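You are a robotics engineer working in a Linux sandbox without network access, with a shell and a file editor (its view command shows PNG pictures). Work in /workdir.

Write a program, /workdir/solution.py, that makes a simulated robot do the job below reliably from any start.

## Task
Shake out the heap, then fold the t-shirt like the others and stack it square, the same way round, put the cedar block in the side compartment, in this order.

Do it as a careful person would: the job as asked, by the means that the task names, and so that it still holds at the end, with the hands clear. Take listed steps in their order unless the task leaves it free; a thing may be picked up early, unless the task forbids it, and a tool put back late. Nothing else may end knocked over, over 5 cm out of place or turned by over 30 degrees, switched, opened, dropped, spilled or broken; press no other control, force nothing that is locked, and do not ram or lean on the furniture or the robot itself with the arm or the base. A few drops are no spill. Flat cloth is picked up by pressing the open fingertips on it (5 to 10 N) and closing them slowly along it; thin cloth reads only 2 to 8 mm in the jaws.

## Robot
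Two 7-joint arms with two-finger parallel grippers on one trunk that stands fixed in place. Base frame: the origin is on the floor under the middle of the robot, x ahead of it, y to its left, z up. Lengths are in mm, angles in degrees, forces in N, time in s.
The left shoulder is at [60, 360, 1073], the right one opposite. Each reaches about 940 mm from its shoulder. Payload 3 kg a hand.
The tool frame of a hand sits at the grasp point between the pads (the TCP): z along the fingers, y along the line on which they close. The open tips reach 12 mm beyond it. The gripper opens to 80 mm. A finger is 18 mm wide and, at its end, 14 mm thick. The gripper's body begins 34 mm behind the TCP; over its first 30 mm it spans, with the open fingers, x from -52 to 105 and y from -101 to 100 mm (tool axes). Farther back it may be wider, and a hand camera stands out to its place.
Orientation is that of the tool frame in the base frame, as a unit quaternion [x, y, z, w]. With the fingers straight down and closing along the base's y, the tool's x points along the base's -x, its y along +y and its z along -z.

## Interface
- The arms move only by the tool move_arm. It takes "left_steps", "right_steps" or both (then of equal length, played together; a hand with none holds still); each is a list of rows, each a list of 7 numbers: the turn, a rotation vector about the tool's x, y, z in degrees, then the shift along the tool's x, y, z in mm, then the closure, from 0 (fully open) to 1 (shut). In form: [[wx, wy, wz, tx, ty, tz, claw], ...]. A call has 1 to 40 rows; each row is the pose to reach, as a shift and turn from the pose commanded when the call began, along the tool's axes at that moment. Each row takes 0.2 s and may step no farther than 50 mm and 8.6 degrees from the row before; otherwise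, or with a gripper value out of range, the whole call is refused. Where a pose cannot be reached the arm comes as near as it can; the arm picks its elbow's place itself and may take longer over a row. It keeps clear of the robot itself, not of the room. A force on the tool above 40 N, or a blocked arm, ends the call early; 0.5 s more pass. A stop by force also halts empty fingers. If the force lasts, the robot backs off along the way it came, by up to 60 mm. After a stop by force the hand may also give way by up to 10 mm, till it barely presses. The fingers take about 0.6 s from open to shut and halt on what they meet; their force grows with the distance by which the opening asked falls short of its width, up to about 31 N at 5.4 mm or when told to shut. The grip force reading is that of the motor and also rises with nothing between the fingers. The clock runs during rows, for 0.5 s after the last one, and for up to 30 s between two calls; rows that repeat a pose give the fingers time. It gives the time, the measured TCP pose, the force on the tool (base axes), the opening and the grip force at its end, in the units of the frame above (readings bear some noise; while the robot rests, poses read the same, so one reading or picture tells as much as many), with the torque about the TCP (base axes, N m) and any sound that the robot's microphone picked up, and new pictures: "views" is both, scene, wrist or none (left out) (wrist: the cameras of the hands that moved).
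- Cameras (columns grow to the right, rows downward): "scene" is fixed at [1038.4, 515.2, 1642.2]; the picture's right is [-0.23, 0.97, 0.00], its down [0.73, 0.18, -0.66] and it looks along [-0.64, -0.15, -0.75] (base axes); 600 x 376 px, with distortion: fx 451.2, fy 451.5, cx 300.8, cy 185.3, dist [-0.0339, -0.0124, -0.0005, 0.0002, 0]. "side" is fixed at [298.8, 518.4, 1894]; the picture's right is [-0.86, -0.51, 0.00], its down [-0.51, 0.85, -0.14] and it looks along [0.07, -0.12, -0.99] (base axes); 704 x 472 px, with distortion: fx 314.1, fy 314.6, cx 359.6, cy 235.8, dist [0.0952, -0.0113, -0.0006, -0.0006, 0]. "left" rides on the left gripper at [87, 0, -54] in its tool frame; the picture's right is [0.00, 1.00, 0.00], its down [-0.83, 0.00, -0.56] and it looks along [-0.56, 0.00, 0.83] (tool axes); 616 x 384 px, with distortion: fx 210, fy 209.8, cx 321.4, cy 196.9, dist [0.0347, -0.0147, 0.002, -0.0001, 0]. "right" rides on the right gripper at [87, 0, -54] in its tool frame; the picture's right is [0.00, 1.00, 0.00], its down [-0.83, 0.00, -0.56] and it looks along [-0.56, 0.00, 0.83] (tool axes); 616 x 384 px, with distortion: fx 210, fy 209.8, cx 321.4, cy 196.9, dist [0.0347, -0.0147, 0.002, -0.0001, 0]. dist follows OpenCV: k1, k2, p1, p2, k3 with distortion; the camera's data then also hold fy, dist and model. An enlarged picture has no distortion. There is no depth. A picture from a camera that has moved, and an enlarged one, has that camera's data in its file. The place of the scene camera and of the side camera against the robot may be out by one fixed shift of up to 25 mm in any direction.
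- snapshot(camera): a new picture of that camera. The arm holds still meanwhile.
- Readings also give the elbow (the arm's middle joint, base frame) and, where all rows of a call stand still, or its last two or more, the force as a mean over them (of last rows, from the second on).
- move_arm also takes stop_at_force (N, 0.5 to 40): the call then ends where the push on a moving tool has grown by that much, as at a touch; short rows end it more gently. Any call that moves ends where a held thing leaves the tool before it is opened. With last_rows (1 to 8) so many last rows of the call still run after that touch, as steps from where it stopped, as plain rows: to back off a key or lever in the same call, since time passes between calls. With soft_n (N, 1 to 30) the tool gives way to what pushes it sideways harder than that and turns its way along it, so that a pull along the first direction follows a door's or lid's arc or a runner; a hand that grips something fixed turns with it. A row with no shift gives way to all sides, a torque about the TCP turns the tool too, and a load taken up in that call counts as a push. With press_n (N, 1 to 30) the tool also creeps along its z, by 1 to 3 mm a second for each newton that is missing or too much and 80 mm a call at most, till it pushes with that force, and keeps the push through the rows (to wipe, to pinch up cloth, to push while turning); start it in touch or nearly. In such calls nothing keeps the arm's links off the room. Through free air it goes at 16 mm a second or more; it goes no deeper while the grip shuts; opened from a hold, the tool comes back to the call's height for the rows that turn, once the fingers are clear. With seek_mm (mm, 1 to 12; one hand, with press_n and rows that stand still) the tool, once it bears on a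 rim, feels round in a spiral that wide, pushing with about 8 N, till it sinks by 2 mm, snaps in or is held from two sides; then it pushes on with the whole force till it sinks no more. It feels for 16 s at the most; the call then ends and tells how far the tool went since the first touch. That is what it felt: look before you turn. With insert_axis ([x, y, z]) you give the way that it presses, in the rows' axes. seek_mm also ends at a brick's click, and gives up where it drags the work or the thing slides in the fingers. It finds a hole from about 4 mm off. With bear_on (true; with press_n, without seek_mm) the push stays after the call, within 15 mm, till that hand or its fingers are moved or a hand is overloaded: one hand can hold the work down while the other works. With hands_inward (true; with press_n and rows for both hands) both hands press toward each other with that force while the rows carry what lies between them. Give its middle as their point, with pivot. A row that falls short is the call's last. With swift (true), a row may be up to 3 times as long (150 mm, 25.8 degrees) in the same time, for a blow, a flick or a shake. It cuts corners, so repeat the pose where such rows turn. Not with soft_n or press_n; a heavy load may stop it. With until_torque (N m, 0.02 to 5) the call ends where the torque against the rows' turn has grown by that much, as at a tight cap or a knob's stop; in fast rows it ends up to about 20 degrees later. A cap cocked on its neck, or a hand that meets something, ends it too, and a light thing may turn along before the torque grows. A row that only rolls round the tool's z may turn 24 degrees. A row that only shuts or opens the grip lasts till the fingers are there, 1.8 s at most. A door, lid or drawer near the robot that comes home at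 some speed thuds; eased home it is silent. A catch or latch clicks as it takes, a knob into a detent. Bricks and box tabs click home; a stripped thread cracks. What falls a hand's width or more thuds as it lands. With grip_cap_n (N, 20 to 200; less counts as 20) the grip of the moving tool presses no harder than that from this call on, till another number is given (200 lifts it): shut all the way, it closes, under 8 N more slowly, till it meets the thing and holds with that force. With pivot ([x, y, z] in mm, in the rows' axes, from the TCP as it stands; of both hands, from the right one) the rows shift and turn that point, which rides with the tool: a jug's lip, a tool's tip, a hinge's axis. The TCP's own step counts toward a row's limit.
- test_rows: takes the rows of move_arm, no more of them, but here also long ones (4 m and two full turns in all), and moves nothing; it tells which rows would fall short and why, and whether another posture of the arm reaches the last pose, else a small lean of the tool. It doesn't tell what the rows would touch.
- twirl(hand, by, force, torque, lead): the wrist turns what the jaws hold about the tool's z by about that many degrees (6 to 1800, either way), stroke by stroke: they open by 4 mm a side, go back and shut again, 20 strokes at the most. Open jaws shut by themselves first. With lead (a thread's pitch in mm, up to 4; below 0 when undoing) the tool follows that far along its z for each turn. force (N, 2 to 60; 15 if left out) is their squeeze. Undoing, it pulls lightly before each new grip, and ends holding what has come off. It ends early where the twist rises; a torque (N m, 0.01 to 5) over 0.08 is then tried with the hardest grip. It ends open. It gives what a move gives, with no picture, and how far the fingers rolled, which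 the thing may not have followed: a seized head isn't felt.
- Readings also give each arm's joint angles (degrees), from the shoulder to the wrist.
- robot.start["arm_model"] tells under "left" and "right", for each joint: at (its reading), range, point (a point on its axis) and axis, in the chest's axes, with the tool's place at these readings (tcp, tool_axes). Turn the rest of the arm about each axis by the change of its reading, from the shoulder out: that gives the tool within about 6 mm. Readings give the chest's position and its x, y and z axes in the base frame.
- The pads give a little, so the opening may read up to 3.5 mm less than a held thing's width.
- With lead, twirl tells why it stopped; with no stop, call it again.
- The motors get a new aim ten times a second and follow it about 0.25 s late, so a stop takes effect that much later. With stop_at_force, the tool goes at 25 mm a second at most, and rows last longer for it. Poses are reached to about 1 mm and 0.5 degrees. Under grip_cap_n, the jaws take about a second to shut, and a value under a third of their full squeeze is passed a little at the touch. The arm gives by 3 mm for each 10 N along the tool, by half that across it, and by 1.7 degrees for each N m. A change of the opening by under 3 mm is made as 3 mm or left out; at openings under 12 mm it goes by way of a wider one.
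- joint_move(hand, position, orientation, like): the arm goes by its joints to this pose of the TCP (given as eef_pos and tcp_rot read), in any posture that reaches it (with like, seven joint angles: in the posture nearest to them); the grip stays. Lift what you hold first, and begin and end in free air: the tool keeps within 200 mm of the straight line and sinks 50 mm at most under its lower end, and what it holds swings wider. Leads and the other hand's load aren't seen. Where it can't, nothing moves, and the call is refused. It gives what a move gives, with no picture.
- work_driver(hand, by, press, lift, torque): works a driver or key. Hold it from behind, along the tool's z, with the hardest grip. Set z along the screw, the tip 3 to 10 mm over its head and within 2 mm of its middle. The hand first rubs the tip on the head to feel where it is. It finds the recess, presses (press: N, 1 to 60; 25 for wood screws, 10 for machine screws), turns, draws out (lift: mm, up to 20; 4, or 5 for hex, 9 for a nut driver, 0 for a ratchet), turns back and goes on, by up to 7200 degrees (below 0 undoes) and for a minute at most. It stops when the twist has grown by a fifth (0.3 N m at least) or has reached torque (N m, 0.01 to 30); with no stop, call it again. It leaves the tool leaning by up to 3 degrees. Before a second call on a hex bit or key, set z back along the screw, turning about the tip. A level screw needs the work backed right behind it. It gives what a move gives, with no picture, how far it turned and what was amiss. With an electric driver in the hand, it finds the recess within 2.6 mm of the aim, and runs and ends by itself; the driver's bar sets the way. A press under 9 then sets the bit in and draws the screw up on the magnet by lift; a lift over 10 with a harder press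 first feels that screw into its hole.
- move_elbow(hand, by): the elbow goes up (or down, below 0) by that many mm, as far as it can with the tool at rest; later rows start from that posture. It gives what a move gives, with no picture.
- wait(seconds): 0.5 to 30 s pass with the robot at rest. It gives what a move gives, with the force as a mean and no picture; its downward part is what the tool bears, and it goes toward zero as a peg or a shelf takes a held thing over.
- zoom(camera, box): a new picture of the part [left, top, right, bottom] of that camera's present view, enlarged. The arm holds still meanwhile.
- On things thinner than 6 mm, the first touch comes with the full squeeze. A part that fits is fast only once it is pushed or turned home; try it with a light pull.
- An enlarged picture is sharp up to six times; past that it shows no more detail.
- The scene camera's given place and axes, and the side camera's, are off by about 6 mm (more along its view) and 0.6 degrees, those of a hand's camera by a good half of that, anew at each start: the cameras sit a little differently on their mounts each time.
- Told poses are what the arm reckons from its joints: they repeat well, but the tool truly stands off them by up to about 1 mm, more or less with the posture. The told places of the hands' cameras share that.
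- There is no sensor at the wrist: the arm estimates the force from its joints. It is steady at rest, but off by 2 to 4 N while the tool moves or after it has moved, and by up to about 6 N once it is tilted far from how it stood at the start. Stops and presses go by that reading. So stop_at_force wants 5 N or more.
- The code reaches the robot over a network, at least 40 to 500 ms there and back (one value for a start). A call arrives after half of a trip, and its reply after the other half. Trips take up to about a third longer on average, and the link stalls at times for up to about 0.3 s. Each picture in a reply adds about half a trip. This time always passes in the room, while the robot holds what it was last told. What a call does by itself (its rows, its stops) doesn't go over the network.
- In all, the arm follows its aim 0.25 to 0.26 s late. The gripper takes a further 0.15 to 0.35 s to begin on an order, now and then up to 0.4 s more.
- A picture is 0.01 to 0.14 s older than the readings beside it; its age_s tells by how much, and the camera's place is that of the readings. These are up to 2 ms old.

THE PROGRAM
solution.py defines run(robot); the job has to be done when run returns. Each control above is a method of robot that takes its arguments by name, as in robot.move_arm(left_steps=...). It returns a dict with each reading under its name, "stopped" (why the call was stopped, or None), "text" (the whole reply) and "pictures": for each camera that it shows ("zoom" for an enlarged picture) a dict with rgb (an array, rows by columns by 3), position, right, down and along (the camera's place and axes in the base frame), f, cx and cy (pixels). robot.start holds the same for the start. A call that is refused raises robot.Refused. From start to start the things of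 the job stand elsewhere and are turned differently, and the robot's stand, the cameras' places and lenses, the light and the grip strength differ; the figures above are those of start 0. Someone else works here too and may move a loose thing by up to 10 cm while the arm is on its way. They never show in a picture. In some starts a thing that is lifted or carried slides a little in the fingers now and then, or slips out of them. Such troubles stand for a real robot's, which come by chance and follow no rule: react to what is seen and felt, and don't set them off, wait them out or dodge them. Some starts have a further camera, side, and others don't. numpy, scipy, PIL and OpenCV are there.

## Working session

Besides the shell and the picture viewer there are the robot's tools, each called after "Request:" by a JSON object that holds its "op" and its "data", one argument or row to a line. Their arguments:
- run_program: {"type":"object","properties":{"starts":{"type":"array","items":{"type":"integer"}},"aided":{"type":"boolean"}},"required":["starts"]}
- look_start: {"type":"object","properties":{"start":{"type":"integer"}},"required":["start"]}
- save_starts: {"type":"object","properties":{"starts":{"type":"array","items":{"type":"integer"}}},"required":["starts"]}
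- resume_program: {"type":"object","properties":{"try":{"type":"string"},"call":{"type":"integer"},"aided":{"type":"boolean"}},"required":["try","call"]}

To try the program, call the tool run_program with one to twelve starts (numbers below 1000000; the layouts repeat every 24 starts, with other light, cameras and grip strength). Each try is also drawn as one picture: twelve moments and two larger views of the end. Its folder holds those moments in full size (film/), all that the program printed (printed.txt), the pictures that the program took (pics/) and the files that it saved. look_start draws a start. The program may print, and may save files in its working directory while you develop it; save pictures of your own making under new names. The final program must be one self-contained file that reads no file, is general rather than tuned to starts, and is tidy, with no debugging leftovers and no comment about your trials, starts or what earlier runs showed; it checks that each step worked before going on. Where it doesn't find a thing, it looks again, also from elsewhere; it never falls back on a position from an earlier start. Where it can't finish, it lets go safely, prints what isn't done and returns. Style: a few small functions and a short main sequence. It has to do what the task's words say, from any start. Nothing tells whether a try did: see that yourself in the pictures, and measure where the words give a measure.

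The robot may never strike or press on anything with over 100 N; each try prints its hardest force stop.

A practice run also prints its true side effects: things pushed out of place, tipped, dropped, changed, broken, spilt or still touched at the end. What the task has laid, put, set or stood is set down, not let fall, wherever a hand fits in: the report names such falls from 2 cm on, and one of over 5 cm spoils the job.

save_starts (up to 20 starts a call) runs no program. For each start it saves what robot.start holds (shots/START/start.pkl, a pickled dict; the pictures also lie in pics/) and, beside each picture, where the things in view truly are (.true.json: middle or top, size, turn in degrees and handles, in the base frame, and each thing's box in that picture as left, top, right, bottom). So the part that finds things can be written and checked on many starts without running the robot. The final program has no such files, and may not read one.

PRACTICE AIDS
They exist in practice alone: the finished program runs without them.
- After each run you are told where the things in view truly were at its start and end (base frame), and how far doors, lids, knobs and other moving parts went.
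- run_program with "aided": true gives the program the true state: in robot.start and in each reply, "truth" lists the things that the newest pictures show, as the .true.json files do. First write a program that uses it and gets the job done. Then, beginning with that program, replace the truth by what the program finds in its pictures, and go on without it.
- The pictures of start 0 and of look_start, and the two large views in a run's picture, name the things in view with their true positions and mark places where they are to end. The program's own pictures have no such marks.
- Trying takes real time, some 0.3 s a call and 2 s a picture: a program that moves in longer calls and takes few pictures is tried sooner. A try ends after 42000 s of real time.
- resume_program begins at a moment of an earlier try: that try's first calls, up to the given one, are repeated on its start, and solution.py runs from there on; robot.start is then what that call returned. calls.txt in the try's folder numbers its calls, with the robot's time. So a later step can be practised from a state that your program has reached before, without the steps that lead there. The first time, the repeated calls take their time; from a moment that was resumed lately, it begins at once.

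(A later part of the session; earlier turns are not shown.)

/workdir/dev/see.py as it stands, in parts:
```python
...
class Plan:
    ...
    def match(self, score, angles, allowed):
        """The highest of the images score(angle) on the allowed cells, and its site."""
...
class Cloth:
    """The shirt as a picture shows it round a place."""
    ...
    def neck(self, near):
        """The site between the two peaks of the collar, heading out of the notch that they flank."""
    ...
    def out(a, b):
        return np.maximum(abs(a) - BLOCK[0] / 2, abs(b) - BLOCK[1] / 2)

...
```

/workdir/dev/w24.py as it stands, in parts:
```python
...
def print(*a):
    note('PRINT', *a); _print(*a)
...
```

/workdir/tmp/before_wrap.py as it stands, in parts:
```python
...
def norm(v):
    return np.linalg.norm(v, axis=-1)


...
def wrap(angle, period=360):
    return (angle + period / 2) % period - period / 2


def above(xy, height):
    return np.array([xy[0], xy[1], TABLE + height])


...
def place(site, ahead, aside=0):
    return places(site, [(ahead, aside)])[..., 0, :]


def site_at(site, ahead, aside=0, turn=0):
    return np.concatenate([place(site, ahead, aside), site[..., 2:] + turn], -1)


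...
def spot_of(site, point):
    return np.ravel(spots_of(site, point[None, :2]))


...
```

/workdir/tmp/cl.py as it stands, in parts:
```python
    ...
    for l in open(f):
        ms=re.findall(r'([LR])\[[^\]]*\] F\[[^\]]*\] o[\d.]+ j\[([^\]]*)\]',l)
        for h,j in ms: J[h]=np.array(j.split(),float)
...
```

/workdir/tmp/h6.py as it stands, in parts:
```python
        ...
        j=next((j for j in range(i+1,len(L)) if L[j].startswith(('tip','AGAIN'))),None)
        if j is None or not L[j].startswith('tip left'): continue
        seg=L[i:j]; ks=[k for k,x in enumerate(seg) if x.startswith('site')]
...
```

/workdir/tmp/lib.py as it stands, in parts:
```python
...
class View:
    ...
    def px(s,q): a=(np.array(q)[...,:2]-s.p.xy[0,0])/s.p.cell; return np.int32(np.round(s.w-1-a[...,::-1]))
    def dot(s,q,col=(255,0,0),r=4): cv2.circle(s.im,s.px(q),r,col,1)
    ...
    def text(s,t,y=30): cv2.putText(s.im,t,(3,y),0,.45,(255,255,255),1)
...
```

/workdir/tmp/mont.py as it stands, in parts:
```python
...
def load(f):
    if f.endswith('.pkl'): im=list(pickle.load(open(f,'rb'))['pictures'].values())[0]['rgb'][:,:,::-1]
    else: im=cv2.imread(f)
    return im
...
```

```bash
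cd /workdir && for r in 018 019 023 024; do for d in runs/${r}_start*; do echo -n "$d: "; grep -E '^(taut|flat|AGAIN|stack)' $d/log.txt | sed -E 's/^taut [0-9]+ /t/; s/^flat ([0-9.-]+).*/F\1/; s/^AGAIN (the [a-z]+ [a-z]+ [a-z]+ [a-z]+).*/[\1]/; s/^stack.*misfit ([0-9]+) bulge ([0-9]+).*/S\1,\2/; s/^stack.*/S/' | cut -c1-40 | tr '\n' ' '; echo; done; done
```

```text
runs/018_start144: t400 AGAIN an arm could not get where it was  t467 t418 F0.72 [the shirt does not lie] t485 t354 F0.56 [the shirt does not lie] [the edge of the shirt] 
runs/018_start145: t510 t362 F0.89 t396 S8,5 
runs/018_start146: t510 t388 F0.89 t400 S10,12 
runs/018_start147: t494 t360 F0.9 t398 [the sides are not folded] [the shirt is not where] [the fingers caught no cloth] [the fingers caught no cloth] [the fingers caught no cloth] [the fingers caught no cloth] [the fingers caught no cloth] [the fingers caught no cloth] [the fingers caught no cloth] 
runs/018_start148: t498 t401 F0.83 t409 S47,14 [the folded shirt does not] t493 t347 F0.36 [the shirt does not lie] t492 t374 F0.45 [the shirt does not lie] 
runs/018_start149: 
runs/018_start152: t438 AGAIN an arm could not get where it was  AGAIN stopped in row 21 (left hand): the t488 t351 F0.53 [the shirt does not lie] t454 AGAIN an arm could not get where it was  [the shirt is not where] AGAIN stopped in row 2 (right hand): the AGAIN stopped in row 2 (right hand): the AGAIN stopped in row 2 (right hand): the AGAIN stopped in row 2 (right hand): the AGAIN stopped in row 2 (right hand): the AGAIN stopped in row 2 (right hand): the AGAIN stopped in row 2 (right hand): the 
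runs/018_start153: t508 t376 F0.86 t421 S32,11 [the collar does not show] t428 AGAIN an arm could not get where it was  t474 t380 F0.72 [the shirt does not lie] 
runs/018_start155: t496 t383 F0.86 t410 S15,8 
runs/018_start157: t500 t411 F0.78 t417 [the sides are not folded] t474 t342 F0.72 [the shirt does not lie] t481 t365 F0.71 [the shirt does not lie] 
runs/018_start159: t504 t373 F0.89 t411 S18,18 [the folded shirt does not] t433 [the hands hold the shirt] AGAIN stopped in row 4 (right hand): the t510 t421 F0.81 [the collar does not show] 
runs/018_start167: t510 t389 F0.88 t414 S50,32 [the collar does not show] t509 t380 F0.81 t400 S13,10 
runs/019_start168: t453 t429 F0.36 [the shirt does not lie] t444 t429 AGAIN both hem corners came up together  t476 t432 F0.74 [the shirt does not lie] [the shirt is not where] AGAIN no yellow shirt is to be seen ['   AGAIN no yellow shirt is to be seen ['   AGAIN no yellow shirt is to be seen ['   AGAIN no yellow shirt is to be seen ['   AGAIN no yellow shirt is to be seen ['   AGAIN no yellow shirt is to be seen ['   
runs/019_start169: t509 t364 F0.86 t380 S7,14 AGAIN forced ['Traceback (most recent ca t412 t430 AGAIN both hem corners came up together  t400 t430 AGAIN both hem corners came up together  t509 t385 F0.83 t374 S19,17 [the folded shirt does not] 
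runs/019_start170: t509 t415 F0.88 t403 [the sides are not folded] t437 t429 AGAIN both hem corners came up together  t387 t399 AGAIN both hem corners came up together  t501 t354 F0.36 [the shirt does not lie] t480 t429 F0.62 [the shirt does not lie] 
runs/019_start171: t508 AGAIN stopped in row 4 (left hand): the  t487 t377 F0.8 t363 S38,18 [the folded shirt does not] t506 t413 F0.83 [the hem does not lie] t500 t396 F0.88 t401 AGAIN stopped in row 1 (right hand): the 
runs/019_start172: t494 t366 F0.88 t375 S17,26 [the folded shirt does not] t500 t343 F0.91 [the fingers caught no cloth] t429 t430 AGAIN both hem corners came up together  
runs/019_start173: t324 t332 AGAIN both hem corners came up together  t493 t344 F0.89 [the shirt lies the wrong] t504 t356 F0.42 [the shirt does not lie] t490 t330 F0.37 [the shirt does not lie] t498 t413 F0.82 [the collar does not show] 
runs/019_start176: t509 t402 F0.85 t397 AGAIN a finger came down on something ha t422 t425 AGAIN both hem corners came up together  t467 t430 F0.53 [the shirt does not lie] t489 t362 F0.87 [the shirt lies the wrong] 
runs/019_start177: t509 t386 F0.83 t401 S25,13 [the collar does not show] t476 t430 F0.39 [the shirt does not lie] t483 t430 F0.51 [the shirt does not lie] t487 t361 F0.47 [the shirt does not lie] 
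runs/019_start178: t480 t431 F0.43 [the shirt does not lie] t488 t407 F0.85 [the shirt lies the wrong] t478 t429 F0.72 [the shirt does not lie] t508 t351 F0.74 [the shirt does not lie] t456 t431 F0.48 [the shirt does not lie] 
runs/019_start179: t507 t384 F0.84 t394 S28,18 [the folded shirt does not] t362 t371 AGAIN both hem corners came up together  t509 t386 F0.82 t391 S16,10 
runs/019_start181: t486 AGAIN stopped in row 4 (left hand): the  t490 t390 F0.9 t377 AGAIN an arm could not get where it was  AGAIN an arm could not get where it was  t483 t432 F0.71 [the shirt does not lie] t378 t385 AGAIN both hem corners came up together  
runs/019_start183: t414 t429 AGAIN both hem corners came up together  t509 t367 F0.83 t386 S7,7 
runs/023_start192: t454 t469 t481 t489 t411 F0.46 [the shirt does not lie] t375 t380 t383 AGAIN both hem corners came up together  t443 t453 t456 t417 F0.66 [the shirt does not lie] 
runs/023_start193: t510 t390 F0.79 [the hem does not lie] t510 t370 F0.88 t388 S12,11 
runs/023_start194: t508 t388 F0.89 t369 S9,14 AGAIN forced ['Traceback (most recent ca t502 t365 t368 F0.9 
runs/023_start195: t508 t389 F0.88 t379 [the fingers caught no cloth] t508 t394 F0.88 t399 
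runs/023_start196: t509 t391 F0.84 t390 S14,11 AGAIN forced ['Traceback (most recent ca t505 t350 t361 t367 F0.8 [the shirt lies the wrong] 
runs/023_start197: t498 t370 F0.86 t391 S10,10 AGAIN forced ['Traceback (most recent ca t469 t479 t491 t356 t362 F0.91 t368 
runs/023_start200: t509 t394 F0.86 t392 S19,14 AGAIN forced ['Traceback (most recent ca t510 t385 F0.79 [the hem does not lie] 
runs/023_start203: t508 t396 F0.79 [the collar does not show] t485 t373 F0.74 [the shirt does not lie] t509 t399 F0.81 [the collar does not show] t509 
runs/023_start204: t452 t470 t477 t397 F0.73 [the shirt does not lie] t462 t469 t373 F0.85 [the shirt lies the wrong] t485 t504 t428 F0.64 [the shirt does not lie] 
runs/023_start205: t509 t399 F0.89 t389 S21,8 AGAIN forced ['Traceback (most recent ca t483 t504 t399 F0.77 [the shirt does not lie] 
runs/023_start206: t510 t391 F0.9 [the shirt slipped from the] t381 [the shirt slipped from the] t392 t404 t423 t427 t405 AGAIN both hem corners came up together  t393 t412 t422 t425 t399 AGAIN both hem corners came up together  t508 
runs/023_start207: t509 t377 F0.85 [the hem does not lie] t509 t382 F0.84 t349 t390 S17,13 
runs/024_start216: t450 t431 t438 [the hands did not get] t508 t366 F0.74 [the shirt does not lie] t504 t389 F0.8 [the collar does not show] 
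runs/024_start217: t467 t428 t447 t452 [the hands did not get] t505 t378 F0.87 t375 S12,18 
runs/024_start218: t510 t382 F0.84 [the hem does not lie] t505 t348 t352 F0.73 [the shirt does not lie] t507 t367 F0.82 [the shirt lies the wrong] t509 
runs/024_start219: t509 t398 F0.88 t402 AGAIN an arm could not get where it was  AGAIN an arm could not get where it was  AGAIN an arm could not get where it was  AGAIN an arm could not get where it was  AGAIN an arm could not get where it was  AGAIN an arm could not get where it was  AGAIN an arm could not get where it was  AGAIN an arm could not get where it was  AGAIN an arm could not get where it was  AGAIN an arm could not get where it was  AGAIN an arm could not get where it was  AGAIN an arm could not get where it was  AGAIN an arm could not get where it was  AGAIN an arm could not get where it was  
runs/024_start220: t507 t372 F0.9 AGAIN forced ['  File "solution.py", lin t508 t374 F0.9 t377 S14,12 
runs/024_start221: t509 AGAIN stopped in row 4 (left hand): the  t477 t508 t342 t346 F0.45 [the shirt does not lie] [the shirt slipped from the] t478 
runs/024_start224: t509 t389 F0.86 AGAIN forced ['  File "solution.py", lin t425 t438 t452 t443 t457 [the hands did not get] t417 t431 t436 [the hands did not get] t456 
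runs/024_start227: t510 t402 F0.85 AGAIN forced ['  File "solution.py", lin t480 t489 t347 t354 F0.81 t390 [the tray does not go] t505 
runs/024_start228: t509 t385 F0.86 AGAIN forced ['  File "solution.py", lin t494 t352 t362 t365 F0.5 [the shirt does not lie] t443 t450 t508 t381 F0.86 [the shirt lies the wrong] 
runs/024_start230: t509 t400 F0.86 AGAIN forced ['  File "solution.py", lin t489 t379 F0.89 t382 
runs/024_start231: t509 t373 F0.88 AGAIN forced ['  File "solution.py", lin t504 t365 F0.9 t374 S6,13 
runs/024_start239: t509 t397 F0.88 AGAIN forced ['  File "solution.py", lin t508 t360 t372 F0.89 t344 t346 S5,8 [the collar does not show] 
```

```bash
cd /workdir/tmp && cat mont.py; cat > nf.py <<'E'
from lib import *
ims=[]
for run in ('023','024'):
  for d in sorted(glob.glob(f'runs/{run}_start*')):
    n=int(d.split('start')[1]); z=[]; cur=None; tt=[]
    L=open(d+'/log.txt').read().split('\n')
    for i,l in enumerate(L):
        m=re.match(r'  #(\d+) (zoom|snapshot)',l)
        if m: z.append(int(m[1]))
        if l.startswith('taut'): tt.append(l.split()[2])
        if l.startswith('flat'):
            nxt=next((x for x in L[i+1:] if x.startswith(('AGAIN','taut'))),'')
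            if nxt.startswith('AGAIN') and 'forced' not in nxt and 'slipped' not in nxt:
                r=pickle.load(open(glob.glob(f'{d}/{z[-1]:03d}_*.pkl')[0],'rb'))
                t=next((t for t in r.get('truth') or [] if t['name']=='yellow t-shirt'),None)
                p=list(r['pictures'].values())[0]
                site=np.array([float(x) for x in re.findall(r'-?[\d.]+',l.split('[')[1])])
                v=View(p,above(site,6),330,320,f'{n}/{z[-1]} F{l.split()[1]} {" ".join(tt[-2:])}'); v.text(nxt[10:36])
                if t:
                    for k,q in enumerate(t['own_corners']): v.dot(q,[(255,0,0),(0,0,255),(255,255,0),(255,0,255)][k],4)
                    v.dot(t['neck'],(255,255,255),4)
                ims.append(cv2.resize(v.im,(320,320)))
cols=6
while len(ims)%cols: ims.append(ims[0]*0)
cv2.imwrite('tmp/a.png',np.vstack([np.hstack(ims[i:i+cols]) for i in range(0,len(ims),cols)]))
print(len(ims))
E
python3 nf.py | tail
```

```text
import sys,cv2,numpy as np,pickle,glob
def load(f):
    if f.endswith('.pkl'): im=list(pickle.load(open(f,'rb'))['pictures'].values())[0]['rgb'][:,:,::-1]
    else: im=cv2.imread(f)
    return im
def mont(fs,cols,w=616,h=384,out='tmp/a.png'):
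    ims=[]
    for f in fs:
        im=cv2.resize(load(f) if isinstance(f,str) else f,(w,h),interpolation=cv2.INTER_AREA).copy()
        if isinstance(f,str): cv2.putText(im,f.split('start')[-1][:28],(3,14),0,.45,(0,255,0),1)
        ims.append(im)
    while len(ims)%cols: ims.append(np.zeros_like(ims[0]))
    cv2.imwrite(out,np.vstack([np.hstack(ims[i:i+cols]) for i in range(0,len(ims),cols)]))
if __name__=='__main__':
    mont(sys.argv[3:],int(sys.argv[1]),int(sys.argv[2]),int(int(sys.argv[2])*384/616))
24
```

View /workdir/tmp/a.png

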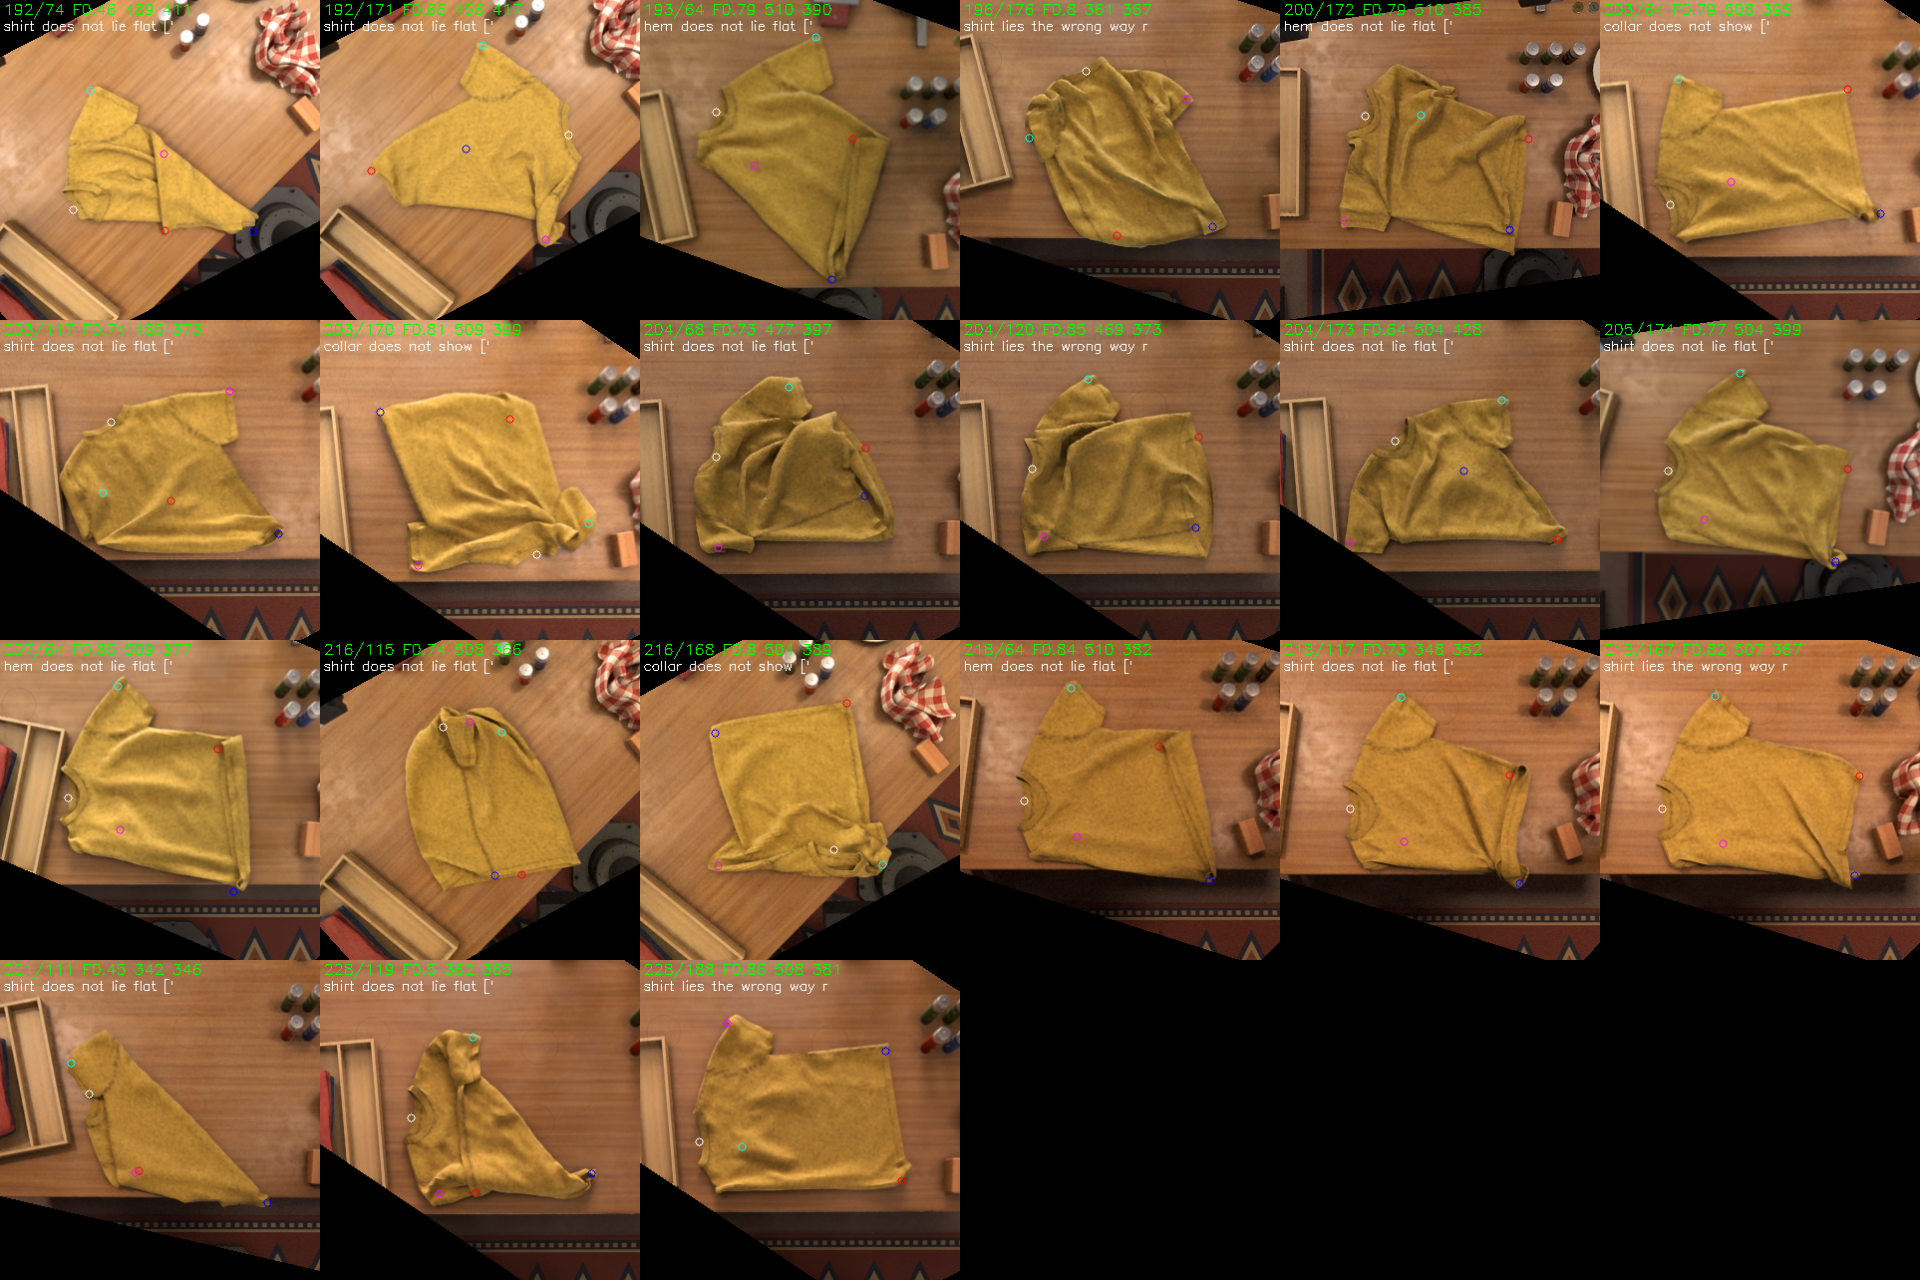

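```bash
cd /workdir/tmp && cat > sp.py <<'E'
from lib import *
R=[]
for run in ('019','023','024'):
  for d in sorted(glob.glob(f'runs/{run}_start*')):
    n=int(d.split('start')[1]); z=[]; tt=[]; site=None; last=None; att=0; sites=[]
    L=open(d+'/log.txt').read().split('\n')
    for i,l in enumerate(L):
        m=re.match(r'  #(\d+) (zoom|snapshot)',l)
        if m: z.append(int(m[1]))
        if l.startswith('AGAIN'): att+=1
        if l.startswith('site'):
            mm=re.findall(r'\[([^\]]*)\]',l); s=np.array([float(x) for x in mm[0].replace(',',' ').split()]); sites.append((s,len(mm[1].split())))
        if l.startswith('tip left'): last=(z[-1],np.array([float(x) for x in re.findall(r'-?[\d.]+',l.split('[')[1].split(']')[0])]))
        if l.startswith('taut'): tt.append(int(l.split()[2]))
        if l.startswith('flat'):
            nxt=next((x for x in L[i+1:] if x.startswith(('AGAIN','taut'))),'')
            ok=not(nxt.startswith('AGAIN') and 'forced' not in nxt and 'slipped' not in nxt and 'caught' not in nxt)
            r=pickle.load(open(glob.glob(f'{d}/{last[0]:03d}_*.pkl')[0],'rb'))
            t=next((t for t in r.get('truth') or [] if t['name']=='yellow t-shirt'),None)
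            p=list(r['pictures'].values())[0]
            sp=[s for s,k in sites if k==7][-1] if any(k==7 for s,k in sites) else None
            R.append(dict(run=run,n=n,call=last[0],tip=last[1],pic=p,truth=t,F=float(l.split()[1]),ok=ok,why=nxt[10:36],att=att,taut=tt[-4:],site=sp)); tt=[]
pickle.dump(R,open('tmp/sp.pkl','wb'))
for r in R:
    s=r['site']; vis='?'
    if s is not None:
        s2=site_at(s,80,20,180)
        try:
            c=Cloth(r['pic'],above(s2,8),300); nk=c.neck(place(s2,-15,-100)); vis=str(np.int32(spot_of(s2,nk)))+f' {wrap(nk[2]-s2[2]):.0f}'
        except Failure as e: vis='--'
    print(r['run'],r['n'],r['att'],r['taut'],r['F'],'OK ' if r['ok'] else r['why'],'|',vis)
E
python3 sp.py | tail -90
```

```text
019 168 0 [453, 429] 0.36 shirt does not lie flat [' | --
019 168 2 [444, 429, 476, 432] 0.74 shirt does not lie flat [' | --
019 169 0 [509, 364] 0.86 OK  | [ -3 -98] -40
019 169 3 [400, 430, 509, 385] 0.83 OK  | [ -33 -150] -44
019 170 0 [509, 415] 0.88 OK  | [  2 -94] -45
019 170 3 [387, 399, 501, 354] 0.36 shirt does not lie flat [' | --
019 170 4 [480, 429] 0.62 shirt does not lie flat [' | --
019 171 1 [508, 487, 377] 0.8 OK  | --
019 171 2 [363, 506, 413] 0.83 hem does not lie flat ['   | [-42 -84] -48
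019 171 3 [500, 396] 0.88 OK  | --
019 172 0 [494, 366] 0.88 OK  | [-15 -92] -43
019 172 1 [375, 500, 343] 0.91 OK  | [ -33 -118] -45
019 173 1 [324, 332, 493, 344] 0.89 shirt lies the wrong way r | --
019 173 2 [504, 356] 0.42 shirt does not lie flat [' | --
019 173 3 [490, 330] 0.37 shirt does not lie flat [' | --
019 173 4 [498, 413] 0.82 collar does not show ['    | --
019 176 0 [509, 402] 0.85 OK  | [ -25 -137] -49
019 176 2 [422, 425, 467, 430] 0.53 shirt does not lie flat [' | --
019 176 3 [489, 362] 0.87 shirt lies the wrong way r | --
019 177 0 [509, 386] 0.83 OK  | [-28 -92] -48
019 177 1 [401, 476, 430] 0.39 shirt does not lie flat [' | --
019 177 2 [483, 430] 0.51 shirt does not lie flat [' | --
019 177 3 [487, 361] 0.47 shirt does not lie flat [' | --
019 178 0 [480, 431] 0.43 shirt does not lie flat [' | [ -63 -112] -137
019 178 1 [488, 407] 0.85 shirt lies the wrong way r | --
019 178 2 [478, 429] 0.72 shirt does not lie flat [' | [ -3 -94] -97
019 178 3 [508, 351] 0.74 shirt does not lie flat [' | [-75 -77] -48
019 178 4 [456, 431] 0.48 shirt does not lie flat [' | --
019 179 0 [507, 384] 0.84 OK  | --
019 179 2 [362, 371, 509, 386] 0.82 OK  | [  3 -91] -44
019 181 1 [486, 490, 390] 0.9 OK  | [ -52 -105] -56
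019 181 3 [377, 483, 432] 0.71 shirt does not lie flat [' | --
019 183 1 [414, 429, 509, 367] 0.83 OK  | [-40 -87] -53
023 192 0 [469, 481, 489, 411] 0.46 shirt does not lie flat [' | --
023 192 2 [443, 453, 456, 417] 0.66 shirt does not lie flat [' | --
023 193 0 [510, 390] 0.79 hem does not lie flat ['   | [-13 -96] -43
023 193 1 [510, 370] 0.88 OK  | --
023 194 0 [508, 388] 0.89 OK  | [-36 -97] -47
023 194 1 [369, 502, 365, 368] 0.9 OK  | --
023 195 0 [508, 389] 0.88 OK  | [-33 -68] -36
023 195 1 [379, 508, 394] 0.88 OK  | --
023 196 0 [509, 391] 0.84 OK  | [-16 -94] -41
023 196 1 [505, 350, 361, 367] 0.8 shirt lies the wrong way r | --
023 197 0 [498, 370] 0.86 OK  | --
023 197 1 [479, 491, 356, 362] 0.91 OK  | --
023 200 0 [509, 394] 0.86 OK  | [-23 -62] -56
023 200 1 [392, 510, 385] 0.79 hem does not lie flat ['   | [-40 -68] -26
023 203 0 [508, 396] 0.79 collar does not show ['    | [ -7 -81] -40
023 203 1 [485, 373] 0.74 shirt does not lie flat [' | --
023 203 2 [509, 399] 0.81 collar does not show ['    | [ -78 -101] -29
023 204 0 [452, 470, 477, 397] 0.73 shirt does not lie flat [' | [-61 -78] -41
023 204 1 [462, 469, 373] 0.85 shirt lies the wrong way r | [-52 -56] -30
023 204 2 [485, 504, 428] 0.64 shirt does not lie flat [' | --
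023 205 0 [509, 399] 0.89 OK  | [ -4 -86] -46
023 205 1 [389, 483, 504, 399] 0.77 shirt does not lie flat [' | --
023 206 0 [510, 391] 0.9 OK  | --
023 207 0 [509, 377] 0.85 hem does not lie flat ['   | [-37 -91] -48
023 207 1 [509, 382] 0.84 OK  | [-43 -85] -43
024 216 1 [431, 438, 508, 366] 0.74 shirt does not lie flat [' | --
024 216 2 [504, 389] 0.8 collar does not show ['    | --
024 217 1 [447, 452, 505, 378] 0.87 OK  | [-37 -72] -54
024 218 0 [510, 382] 0.84 hem does not lie flat ['   | [-15 -88] -44
024 218 1 [505, 348, 352] 0.73 shirt does not lie flat [' | [-63 -69] -42
024 218 2 [507, 367] 0.82 shirt lies the wrong way r | [-74 -64] -45
024 219 0 [509, 398] 0.88 OK  | --
024 220 0 [507, 372] 0.9 OK  | [-38 -98] -51
024 220 1 [508, 374] 0.9 OK  | --
024 221 1 [477, 508, 342, 346] 0.45 shirt does not lie flat [' | --
024 224 0 [509, 389] 0.86 OK  | [-55 -97] -48
024 227 0 [510, 402] 0.85 OK  | [  -4 -109] -43
024 227 1 [480, 489, 347, 354] 0.81 OK  | --
024 228 0 [509, 385] 0.86 OK  | [-58 -99] -45
024 228 1 [494, 352, 362, 365] 0.5 shirt does not lie flat [' | --
024 228 2 [443, 450, 508, 381] 0.86 shirt lies the wrong way r | [-15 -83] -59
024 230 0 [509, 400] 0.86 OK  | [  15 -104] -44
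024 230 1 [489, 379] 0.89 OK  | --
024 231 0 [509, 373] 0.88 OK  | [ -41 -102] -48
024 231 1 [504, 365] 0.9 OK  | --
024 239 0 [509, 397] 0.88 OK  | --
024 239 1 [508, 360, 372] 0.89 OK  | --
```

```bash
cd /workdir/tmp && cat > rc.py <<'E'
from lib import *
names=['H1','H0','Sfar','Snear']
for run in ('019','023','024'):
  for d in sorted(glob.glob(f'runs/{run}_start*')):
    n=int(d.split('start')[1]); z=[]; out=[]
    L=open(d+'/log.txt').read().split('\n')
    for i,l in enumerate(L):
        m=re.match(r'  #(\d+) (zoom|snapshot)',l)
        if m: z.append(int(m[1]))
        if l.startswith('tip '):
            pt=np.array([float(x) for x in re.findall(r'-?[\d.]+',l.split('[')[1].split(']')[0])])
            r=pickle.load(open(glob.glob(f'{d}/{z[-1]:03d}_*.pkl')[0],'rb'))
            t=next((t for t in r.get('truth') or [] if t['name']=='yellow t-shirt'),None)
            if t:
                ds=[norm(np.array(q)[:2]-pt) for q in t['own_corners']+[t['neck']]]; k=int(np.argmin(ds))
                out.append(f"{l.split()[1][0].upper()}:{(['c0','c1','c2','c3','nk'])[k]}{ds[k]:.0f}")
        if l.startswith('taut'): out.append('t'+l.split()[2])
        if l.startswith('flat'): out.append('F'+l.split()[1])
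        if l.startswith('AGAIN'):
            if not(out and out[-1].startswith('[')): out.append('['+l[6:30].replace('the ','')[:18]+']\n        ')
    print(run,n,' '.join(out).rstrip())
E
python3 rc.py | tail -130
```

```text
019 168 R:c121 L:nk26 t453 t429 F0.36 [shirt does not lie]
         L:c310 R:c242 L:c329 t444 t429 [both hem corners c]
         L:c3131 R:c216 L:c321 t476 t432 F0.74 [shirt does not lie]
         L:c015 [shirt is not where]
019 169 R:c110 L:c212 t509 L:c164 t364 F0.86 t380 [forced ['Traceback]
         L:c355 R:c016 L:c216 t412 t430 [both hem corners c]
         L:nk46 R:c015 L:c264 t400 t430 [both hem corners c]
         L:nk8 R:c019 L:c214 t509 L:c3100 t385 F0.83 t374 [folded shirt does ]
019 170 R:c17 L:c210 t509 L:c189 t415 F0.88 t403 [sides are not fold]
         L:c2102 R:c190 R:c181 L:c377 t437 t429 [both hem corners c]
         L:c322 R:c148 L:nk56 t387 t399 [both hem corners c]
         L:nk55 R:c133 L:nk9 t501 L:c231 t354 F0.36 [shirt does not lie]
         L:nk7 R:c114 L:nk25 t480 t429 F0.62 [shirt does not lie]
019 171 R:c021 L:c217 t508 L:nk79 [stopped in row 4 (]
         L:c243 t487 L:nk100 t377 F0.8 t363 [folded shirt does ]
         L:c320 R:c051 L:c225 t506 L:nk118 t413 F0.83 [hem does not lie f]
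         L:c2127 R:c011 L:c274 t500 L:nk101 t396 F0.88 t401 [stopped in row 1 (]
019 172 R:c121 L:c215 t494 L:c175 t366 F0.88 t375 [folded shirt does ]
         L:c169 R:c021 L:c213 t500 L:c1118 t343 F0.91 [fingers caught no ]
         L:c2106 R:c021 L:c238 t429 t430 [both hem corners c]
019 173 R:c250 L:nk21 t324 t332 [both hem corners c]
         L:nk67 R:c113 L:nk53 t493 L:c241 t344 F0.89 [shirt lies wrong]
         L:c2110 R:c015 L:c246 t504 L:c395 t356 F0.42 [shirt does not lie]
         L:c215 R:c352 L:c212 t490 L:nk52 t330 F0.37 [shirt does not lie]
         L:c216 R:c312 L:c122 t498 L:c254 t413 F0.82 [collar does not sh]
019 176 R:c018 L:c25 t509 L:c154 t402 F0.85 t397 [a finger came down]
         R:nk54 R:c015 L:nk51 t422 t425 [both hem corners c]
         L:nk70 R:c119 L:c358 t467 t430 F0.53 [shirt does not lie]
         R:c176 R:c358 L:c112 t489 L:c27 t362 F0.87 [shirt lies wrong]
019 177 R:c020 L:c211 t509 L:nk119 L:nk113 t386 F0.83 t401 [collar does not sh]
         L:c242 R:c128 L:nk73 t476 t430 F0.39 [shirt does not lie]
         L:c325 R:c128 L:c339 t483 t430 F0.51 [shirt does not lie]
         L:c323 R:c154 L:nk39 t487 L:c211 t361 F0.47 [shirt does not lie]
019 178 R:c16 L:c249 t480 t431 F0.43 [shirt does not lie]
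         R:c070 R:c262 L:c026 t488 L:c314 t407 F0.85 [shirt lies wrong]
         R:c2103 R:c311 L:c210 t478 t429 F0.72 [shirt does not lie]
         L:c269 R:c037 L:c214 t508 L:nk83 t351 F0.74 [shirt does not lie]
         L:c247 R:c027 L:c269 t456 t431 F0.48 [shirt does not lie]
019 179 R:c115 L:c215 t507 L:c190 t384 F0.84 t394 [folded shirt does ]
         L:c262 R:c121 L:nk18 t362 t371 [both hem corners c]
         R:nk95 R:c015 L:c215 t509 L:nk103 t386 F0.82 t391
019 181 R:c021 L:c27 t486 L:c171 [stopped in row 4 (]
         L:c26 t490 L:c174 t390 F0.9 t377 [an arm could not g]
         R:c38 L:c215 t483 t432 F0.71 [shirt does not lie]
         L:c122 R:c329 L:c221 t378 t385 [both hem corners c]
019 183 R:c022 L:c214 t414 t429 [both hem corners c]
         L:c2104 R:c023 L:c213 t509 L:nk108 L:nk109 t367 F0.83 t386
023 192 R:c069 L:c222 t454 t469 t481 t489 L:nk15 t411 F0.46 [shirt does not lie]
         L:c218 R:c021 L:c115 t375 t380 t383 [both hem corners c]
         L:c1107 R:c369 L:c217 t443 t453 t456 L:c183 t417 F0.66 [shirt does not lie]
         L:nk109 R:c113
023 193 R:c019 L:c216 t510 L:c169 t390 F0.79 [hem does not lie f]
         L:nk127 R:c024 L:c271 t510 L:c358 t370 F0.88 t388
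023 194 R:c023 L:c212 t508 L:c186 t388 F0.89 t369 [forced ['Traceback]
         L:c143 R:c033 L:c396 t502 L:c383 t365 t368 F0.9
023 195 R:c115 L:c265 t508 L:c198 t389 F0.88 t379 [fingers caught no ]
         L:c334 R:c031 L:c217 t508 L:c167 t394 F0.88 t399
023 196 R:c020 L:c213 t509 L:nk96 t391 F0.84 t390 [forced ['Traceback]
         L:c137 R:c021 L:c266 t505 L:c393 t350 t361 t367 F0.8 [shirt lies wrong]
         L:c251
023 197 R:c019 L:c219 t498 L:c3101 t370 F0.86 t391 [forced ['Traceback]
         L:c143 R:c014 L:c257 t469 t479 t491 L:c181 t356 t362 F0.91 t368
023 200 R:c024 L:c211 t509 L:nk84 t394 F0.86 t392 [forced ['Traceback]
         L:c345 R:c019 L:nk42 t510 L:c35 t385 F0.79 [hem does not lie f]
         L:c298 R:c020
023 203 R:c015 L:c29 t508 L:nk85 t396 F0.79 [collar does not sh]
         L:c252 R:c020 L:nk36 t485 L:c371 t373 F0.74 [shirt does not lie]
         R:c019 R:c284 L:c015 t509 L:c132 t399 F0.81 [collar does not sh]
         R:c340 R:c24 L:c017 t509
023 204 R:c022 L:nk87 t452 t470 t477 L:c318 t397 F0.73 [shirt does not lie]
         L:nk74 R:c036 L:nk28 t462 t469 L:c334 t373 F0.85 [shirt lies wrong]
         R:c327 R:c233 L:nk51 t485 t504 L:c370 t428 F0.64 [shirt does not lie]
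         L:nk40
023 205 R:c021 L:c215 t509 L:c178 t399 F0.89 t389 [forced ['Traceback]
         L:c115 R:c028 L:c241 t483 t504 L:c2108 t399 F0.77 [shirt does not lie]
         L:c2101 R:c022 L:nk34
023 206 R:c019 L:c220 t510 L:c165 t391 F0.9 [shirt slipped from]
         L:c314 t381 [shirt slipped from]
         L:c316 t392 t404 t423 t427 t405 [both hem corners c]
         L:nk18 R:c185 L:nk27 t393 t412 t422 t425 t399 [both hem corners c]
         L:nk63 R:c123 L:c328 t508
023 207 R:c111 L:c211 t509 L:c198 t377 F0.85 [hem does not lie f]
         L:c2105 R:c019 L:c221 t509 L:nk91 t382 F0.84 t349 t390
024 216 R:c114 L:c212 t450 L:nk14 t431 t438 [hands did not get ]
         R:c147 L:nk31 t508 L:c246 t366 F0.74 [shirt does not lie]
         L:c0104 R:c239 L:c047 t504 L:c32 t389 F0.8 [collar does not sh]
         L:c360
024 217 R:c032 L:c222 t467 L:nk12 t428 t447 t452 [hands did not get ]
         R:c011 L:c219 t505 L:c187 t378 F0.87 t375
024 218 R:c024 L:c210 t510 L:c191 t382 F0.84 [hem does not lie f]
         L:c2124 R:c019 L:c215 t505 L:c130 t348 t352 F0.73 [shirt does not lie]
         L:c2118 R:c021 L:c213 t507 L:c155 t367 F0.82 [shirt lies wrong]
         L:nk53 R:c114 L:c317 t509
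024 219 R:c14 L:c213 t509 L:c182 t398 F0.88 t402 [an arm could not g]
024 220 R:c126 L:c241 t507 L:c184 t372 F0.9 [forced ['  File "s]
         L:c2111 R:c015 L:c236 t508 L:c161 t374 F0.9 t377
024 221 R:c019 L:c216 t509 L:c157 [stopped in row 4 (]
         L:nk53 t477 L:nk81 t508 L:c385 t342 t346 F0.45 [shirt does not lie]
         L:c1150 R:c049 L:nk59 [shirt slipped from]
         L:nk38 t478 L:c211
024 224 R:c026 L:c218 t509 L:c191 t389 F0.86 [forced ['  File "s]
         L:c2126 R:c015 L:nk54 t425 t438 t452 L:nk23 t443 t457 [hands did not get ]
         R:c019 L:nk20 t417 t431 t436 [hands did not get ]
         R:c173 L:nk19 t456
024 227 R:c016 L:c216 t510 L:c184 t402 F0.85 [forced ['  File "s]
         L:c2103 R:c026 L:nk57 t480 L:nk67 t489 L:c327 t347 t354 F0.81 t390 [tray does not go w]
         R:nk68 R:c08 L:c216 t505
024 228 R:c022 L:c223 t509 L:c173 t385 F0.86 [forced ['  File "s]
         L:c2117 R:c018 L:c223 t494 L:c385 t352 t362 t365 F0.5 [shirt does not lie]
         R:c337 R:c115 L:nk21 t443 t450 L:c322 t508 L:nk126 t381 F0.86 [shirt lies wrong]
024 230 R:c020 L:c28 t509 L:c187 t400 F0.86 [forced ['  File "s]
         L:c2112 R:c026 L:c277 t489 L:c385 t379 F0.89 t382
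024 231 R:c020 L:c218 t509 L:c1124 t373 F0.88 [forced ['  File "s]
         L:c292 R:c016 L:c253 t504 L:c392 t365 F0.9 t374
024 239 R:c019 L:c210 t509 L:c176 t397 F0.88 [forced ['  File "s]
         L:c2126 R:c021 L:c216 t508 L:nk55 t360 t372 F0.89 t344 t346 [collar does not sh]
         L:nk69 R:c022
```

```bash
cd /workdir/tmp && cat st.py; ls -la --time-style=full-iso ../runs/026_start248/pics | sed -n '4p;20p;40p' | cut -c30-; ls -la --time-style=full-iso -d ../runs/026_start* | cut -c30-; ls -la --time-style=full-iso ../runs/026_start24[0148]/printed.txt | cut -c25-
```

```text
from zv import *
ims=[]
for n in range(240,252):
    Z=zooms('026',n); P=[load(f) for f,c,t in Z]
    for i in range(8,len(Z)-1):
        p=P[i]; cen=target(p,22)
        pl=Plan(p,above(cen,40),120,3)
        if pl.red.mean()>0.4:
            q=P[i+1]; pl2=Plan(q,above(target(q,60),60),100,3)
            if pl2.yellow.mean()>0.5:
                tray=find_tray(p,cen,range(0,360,3)); pile=find_pile(p,tray)
                red=Plan(p,above(tray,40),240,1.5); rp=red.xy[largest(red.red,3)]
                rl,rh=np.percentile(spots_of(pile,rp),(0,100),1)
                level=60; cloth=Cloth(q,above(pile,level),260)
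                low, high = np.percentile(spots_of(pile, cloth.points), (0, 100), 1)
                misfit = np.abs([high - low - FOLDED_SIZE, high - FOLDED_SIZE / 2, low + FOLDED_SIZE / 2]).max()
                bulge = abs(np.median(cloth.edges(pile, range(-90, 91, 15)), 0) - (low[1], high[1])).max()
                try: collar=round(spot_of(pile, cloth.neck(place(pile, FOLDED_SIZE[0] / 2)))[1])
                except Failure: collar=None
                print(n,i+1,'t',Z[i+1][2],'red',rh-rl,'low',low,'high',high,'size',high-low,'misfit',round(misfit),'bulge',round(bulge),'collar',collar,'pile',np.int32(pile),'cam',np.int32(q['position']))
                v=View(q,above(pile,60),170,390,f'{n}/{i+1}'); v.line(places(pile,[(114,94),(114,-94),(-114,-94),(-114,94)]),(255,0,0),True); v.text(f'{np.int32(high-low)} m{misfit:.0f} b{bulge:.0f} c{collar}'); ims.append(cv2.resize(v.im,(390,390)))
while len(ims)%5: ims.append(ims[0]*0)
cv2.imwrite('tmp/a.png',np.vstack([np.hstack(ims[i:i+5]) for i in range(0,len(ims),5)]))
70 1970-01-01 00:00:00.000000000 +0000 000_left.json
74 1970-01-01 00:00:00.000000000 +0000 010_left.json
95 1970-01-01 00:00:00.000000000 +0000 093_zoom.json
 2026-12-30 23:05:06.793962929 +0000 ../runs/026_start240
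 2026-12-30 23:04:02.457965818 +0000 ../runs/026_start241
 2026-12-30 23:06:48.329958369 +0000 ../runs/026_start242
 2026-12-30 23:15:39.653934508 +0000 ../runs/026_start243
 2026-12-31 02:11:44.849460037 +0000 ../runs/026_start244
 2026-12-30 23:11:08.517946684 +0000 ../runs/026_start245
 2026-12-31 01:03:27.457644046 +0000 ../runs/026_start246
 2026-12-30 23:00:01.761976627 +0000 ../runs/026_start247
 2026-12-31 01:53:07.789510202 +0000 ../runs/026_start248
 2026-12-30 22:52:08.837997866 +0000 ../runs/026_start249
 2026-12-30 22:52:20.041997363 +0000 ../runs/026_start250
 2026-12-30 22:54:30.189991518 +0000 ../runs/026_start251
   0 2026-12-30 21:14:10.181187223 +0000 ../runs/026_start240/printed.txt
   0 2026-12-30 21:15:37.474646158 +0000 ../runs/026_start241/printed.txt
 483 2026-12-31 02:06:34.161473989 +0000 ../runs/026_start244/printed.txt
 359 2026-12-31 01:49:04.405521133 +0000 ../runs/026_start248/printed.txt
```

```bash
cd /workdir/tmp && cat > sp2.py <<'E'
from lib import *
R=pickle.load(open('tmp/sp.pkl','rb')); ims=[]
W=270
sel=[r for r in R if r['run']!='019' and (r['att']>0 or not r['ok'] or r['n'] in (197,206,219,239))]
sel.sort(key=lambda r:not r['ok'])
for r in sel:
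    s=site_at(r['site'],80,20,180)
    v=View(r['pic'],above(s,8),300,W*2,'')
    t=r['truth']
    if t:
        for k,q in enumerate(t['own_corners']): v.dot(q,[(255,0,0),(255,0,0),(255,255,0),(255,255,0)][k],7)
        v.dot(t['neck'],(255,255,255),7)
    cv2.circle(v.im,v.px(r['tip']),7,(0,0,255),-1)
    M=cv2.getRotationMatrix2D((v.w/2,v.w/2),-s[2],1)
    im=cv2.resize(cv2.warpAffine(v.im,M,(v.w,v.w)),(W,W),interpolation=cv2.INTER_AREA)
    cv2.putText(im,f"{r['n']}/{r['att']} F{r['F']} {'OK' if r['ok'] else r['why'][:14]}",(3,14),0,.5,(0,255,0),1)
    cv2.putText(im,str(r['taut'][-3:]),(3,30),0,.45,(255,255,255),1)
    ims.append(im)
cols=7
while len(ims)%cols: ims.append(ims[0]*0)
cv2.imwrite('tmp/a.png',np.vstack([np.hstack(ims[i:i+cols]) for i in range(0,len(ims),cols)]))
print(len(sel))
E
python3 sp2.py | tail
```

```text
36
```

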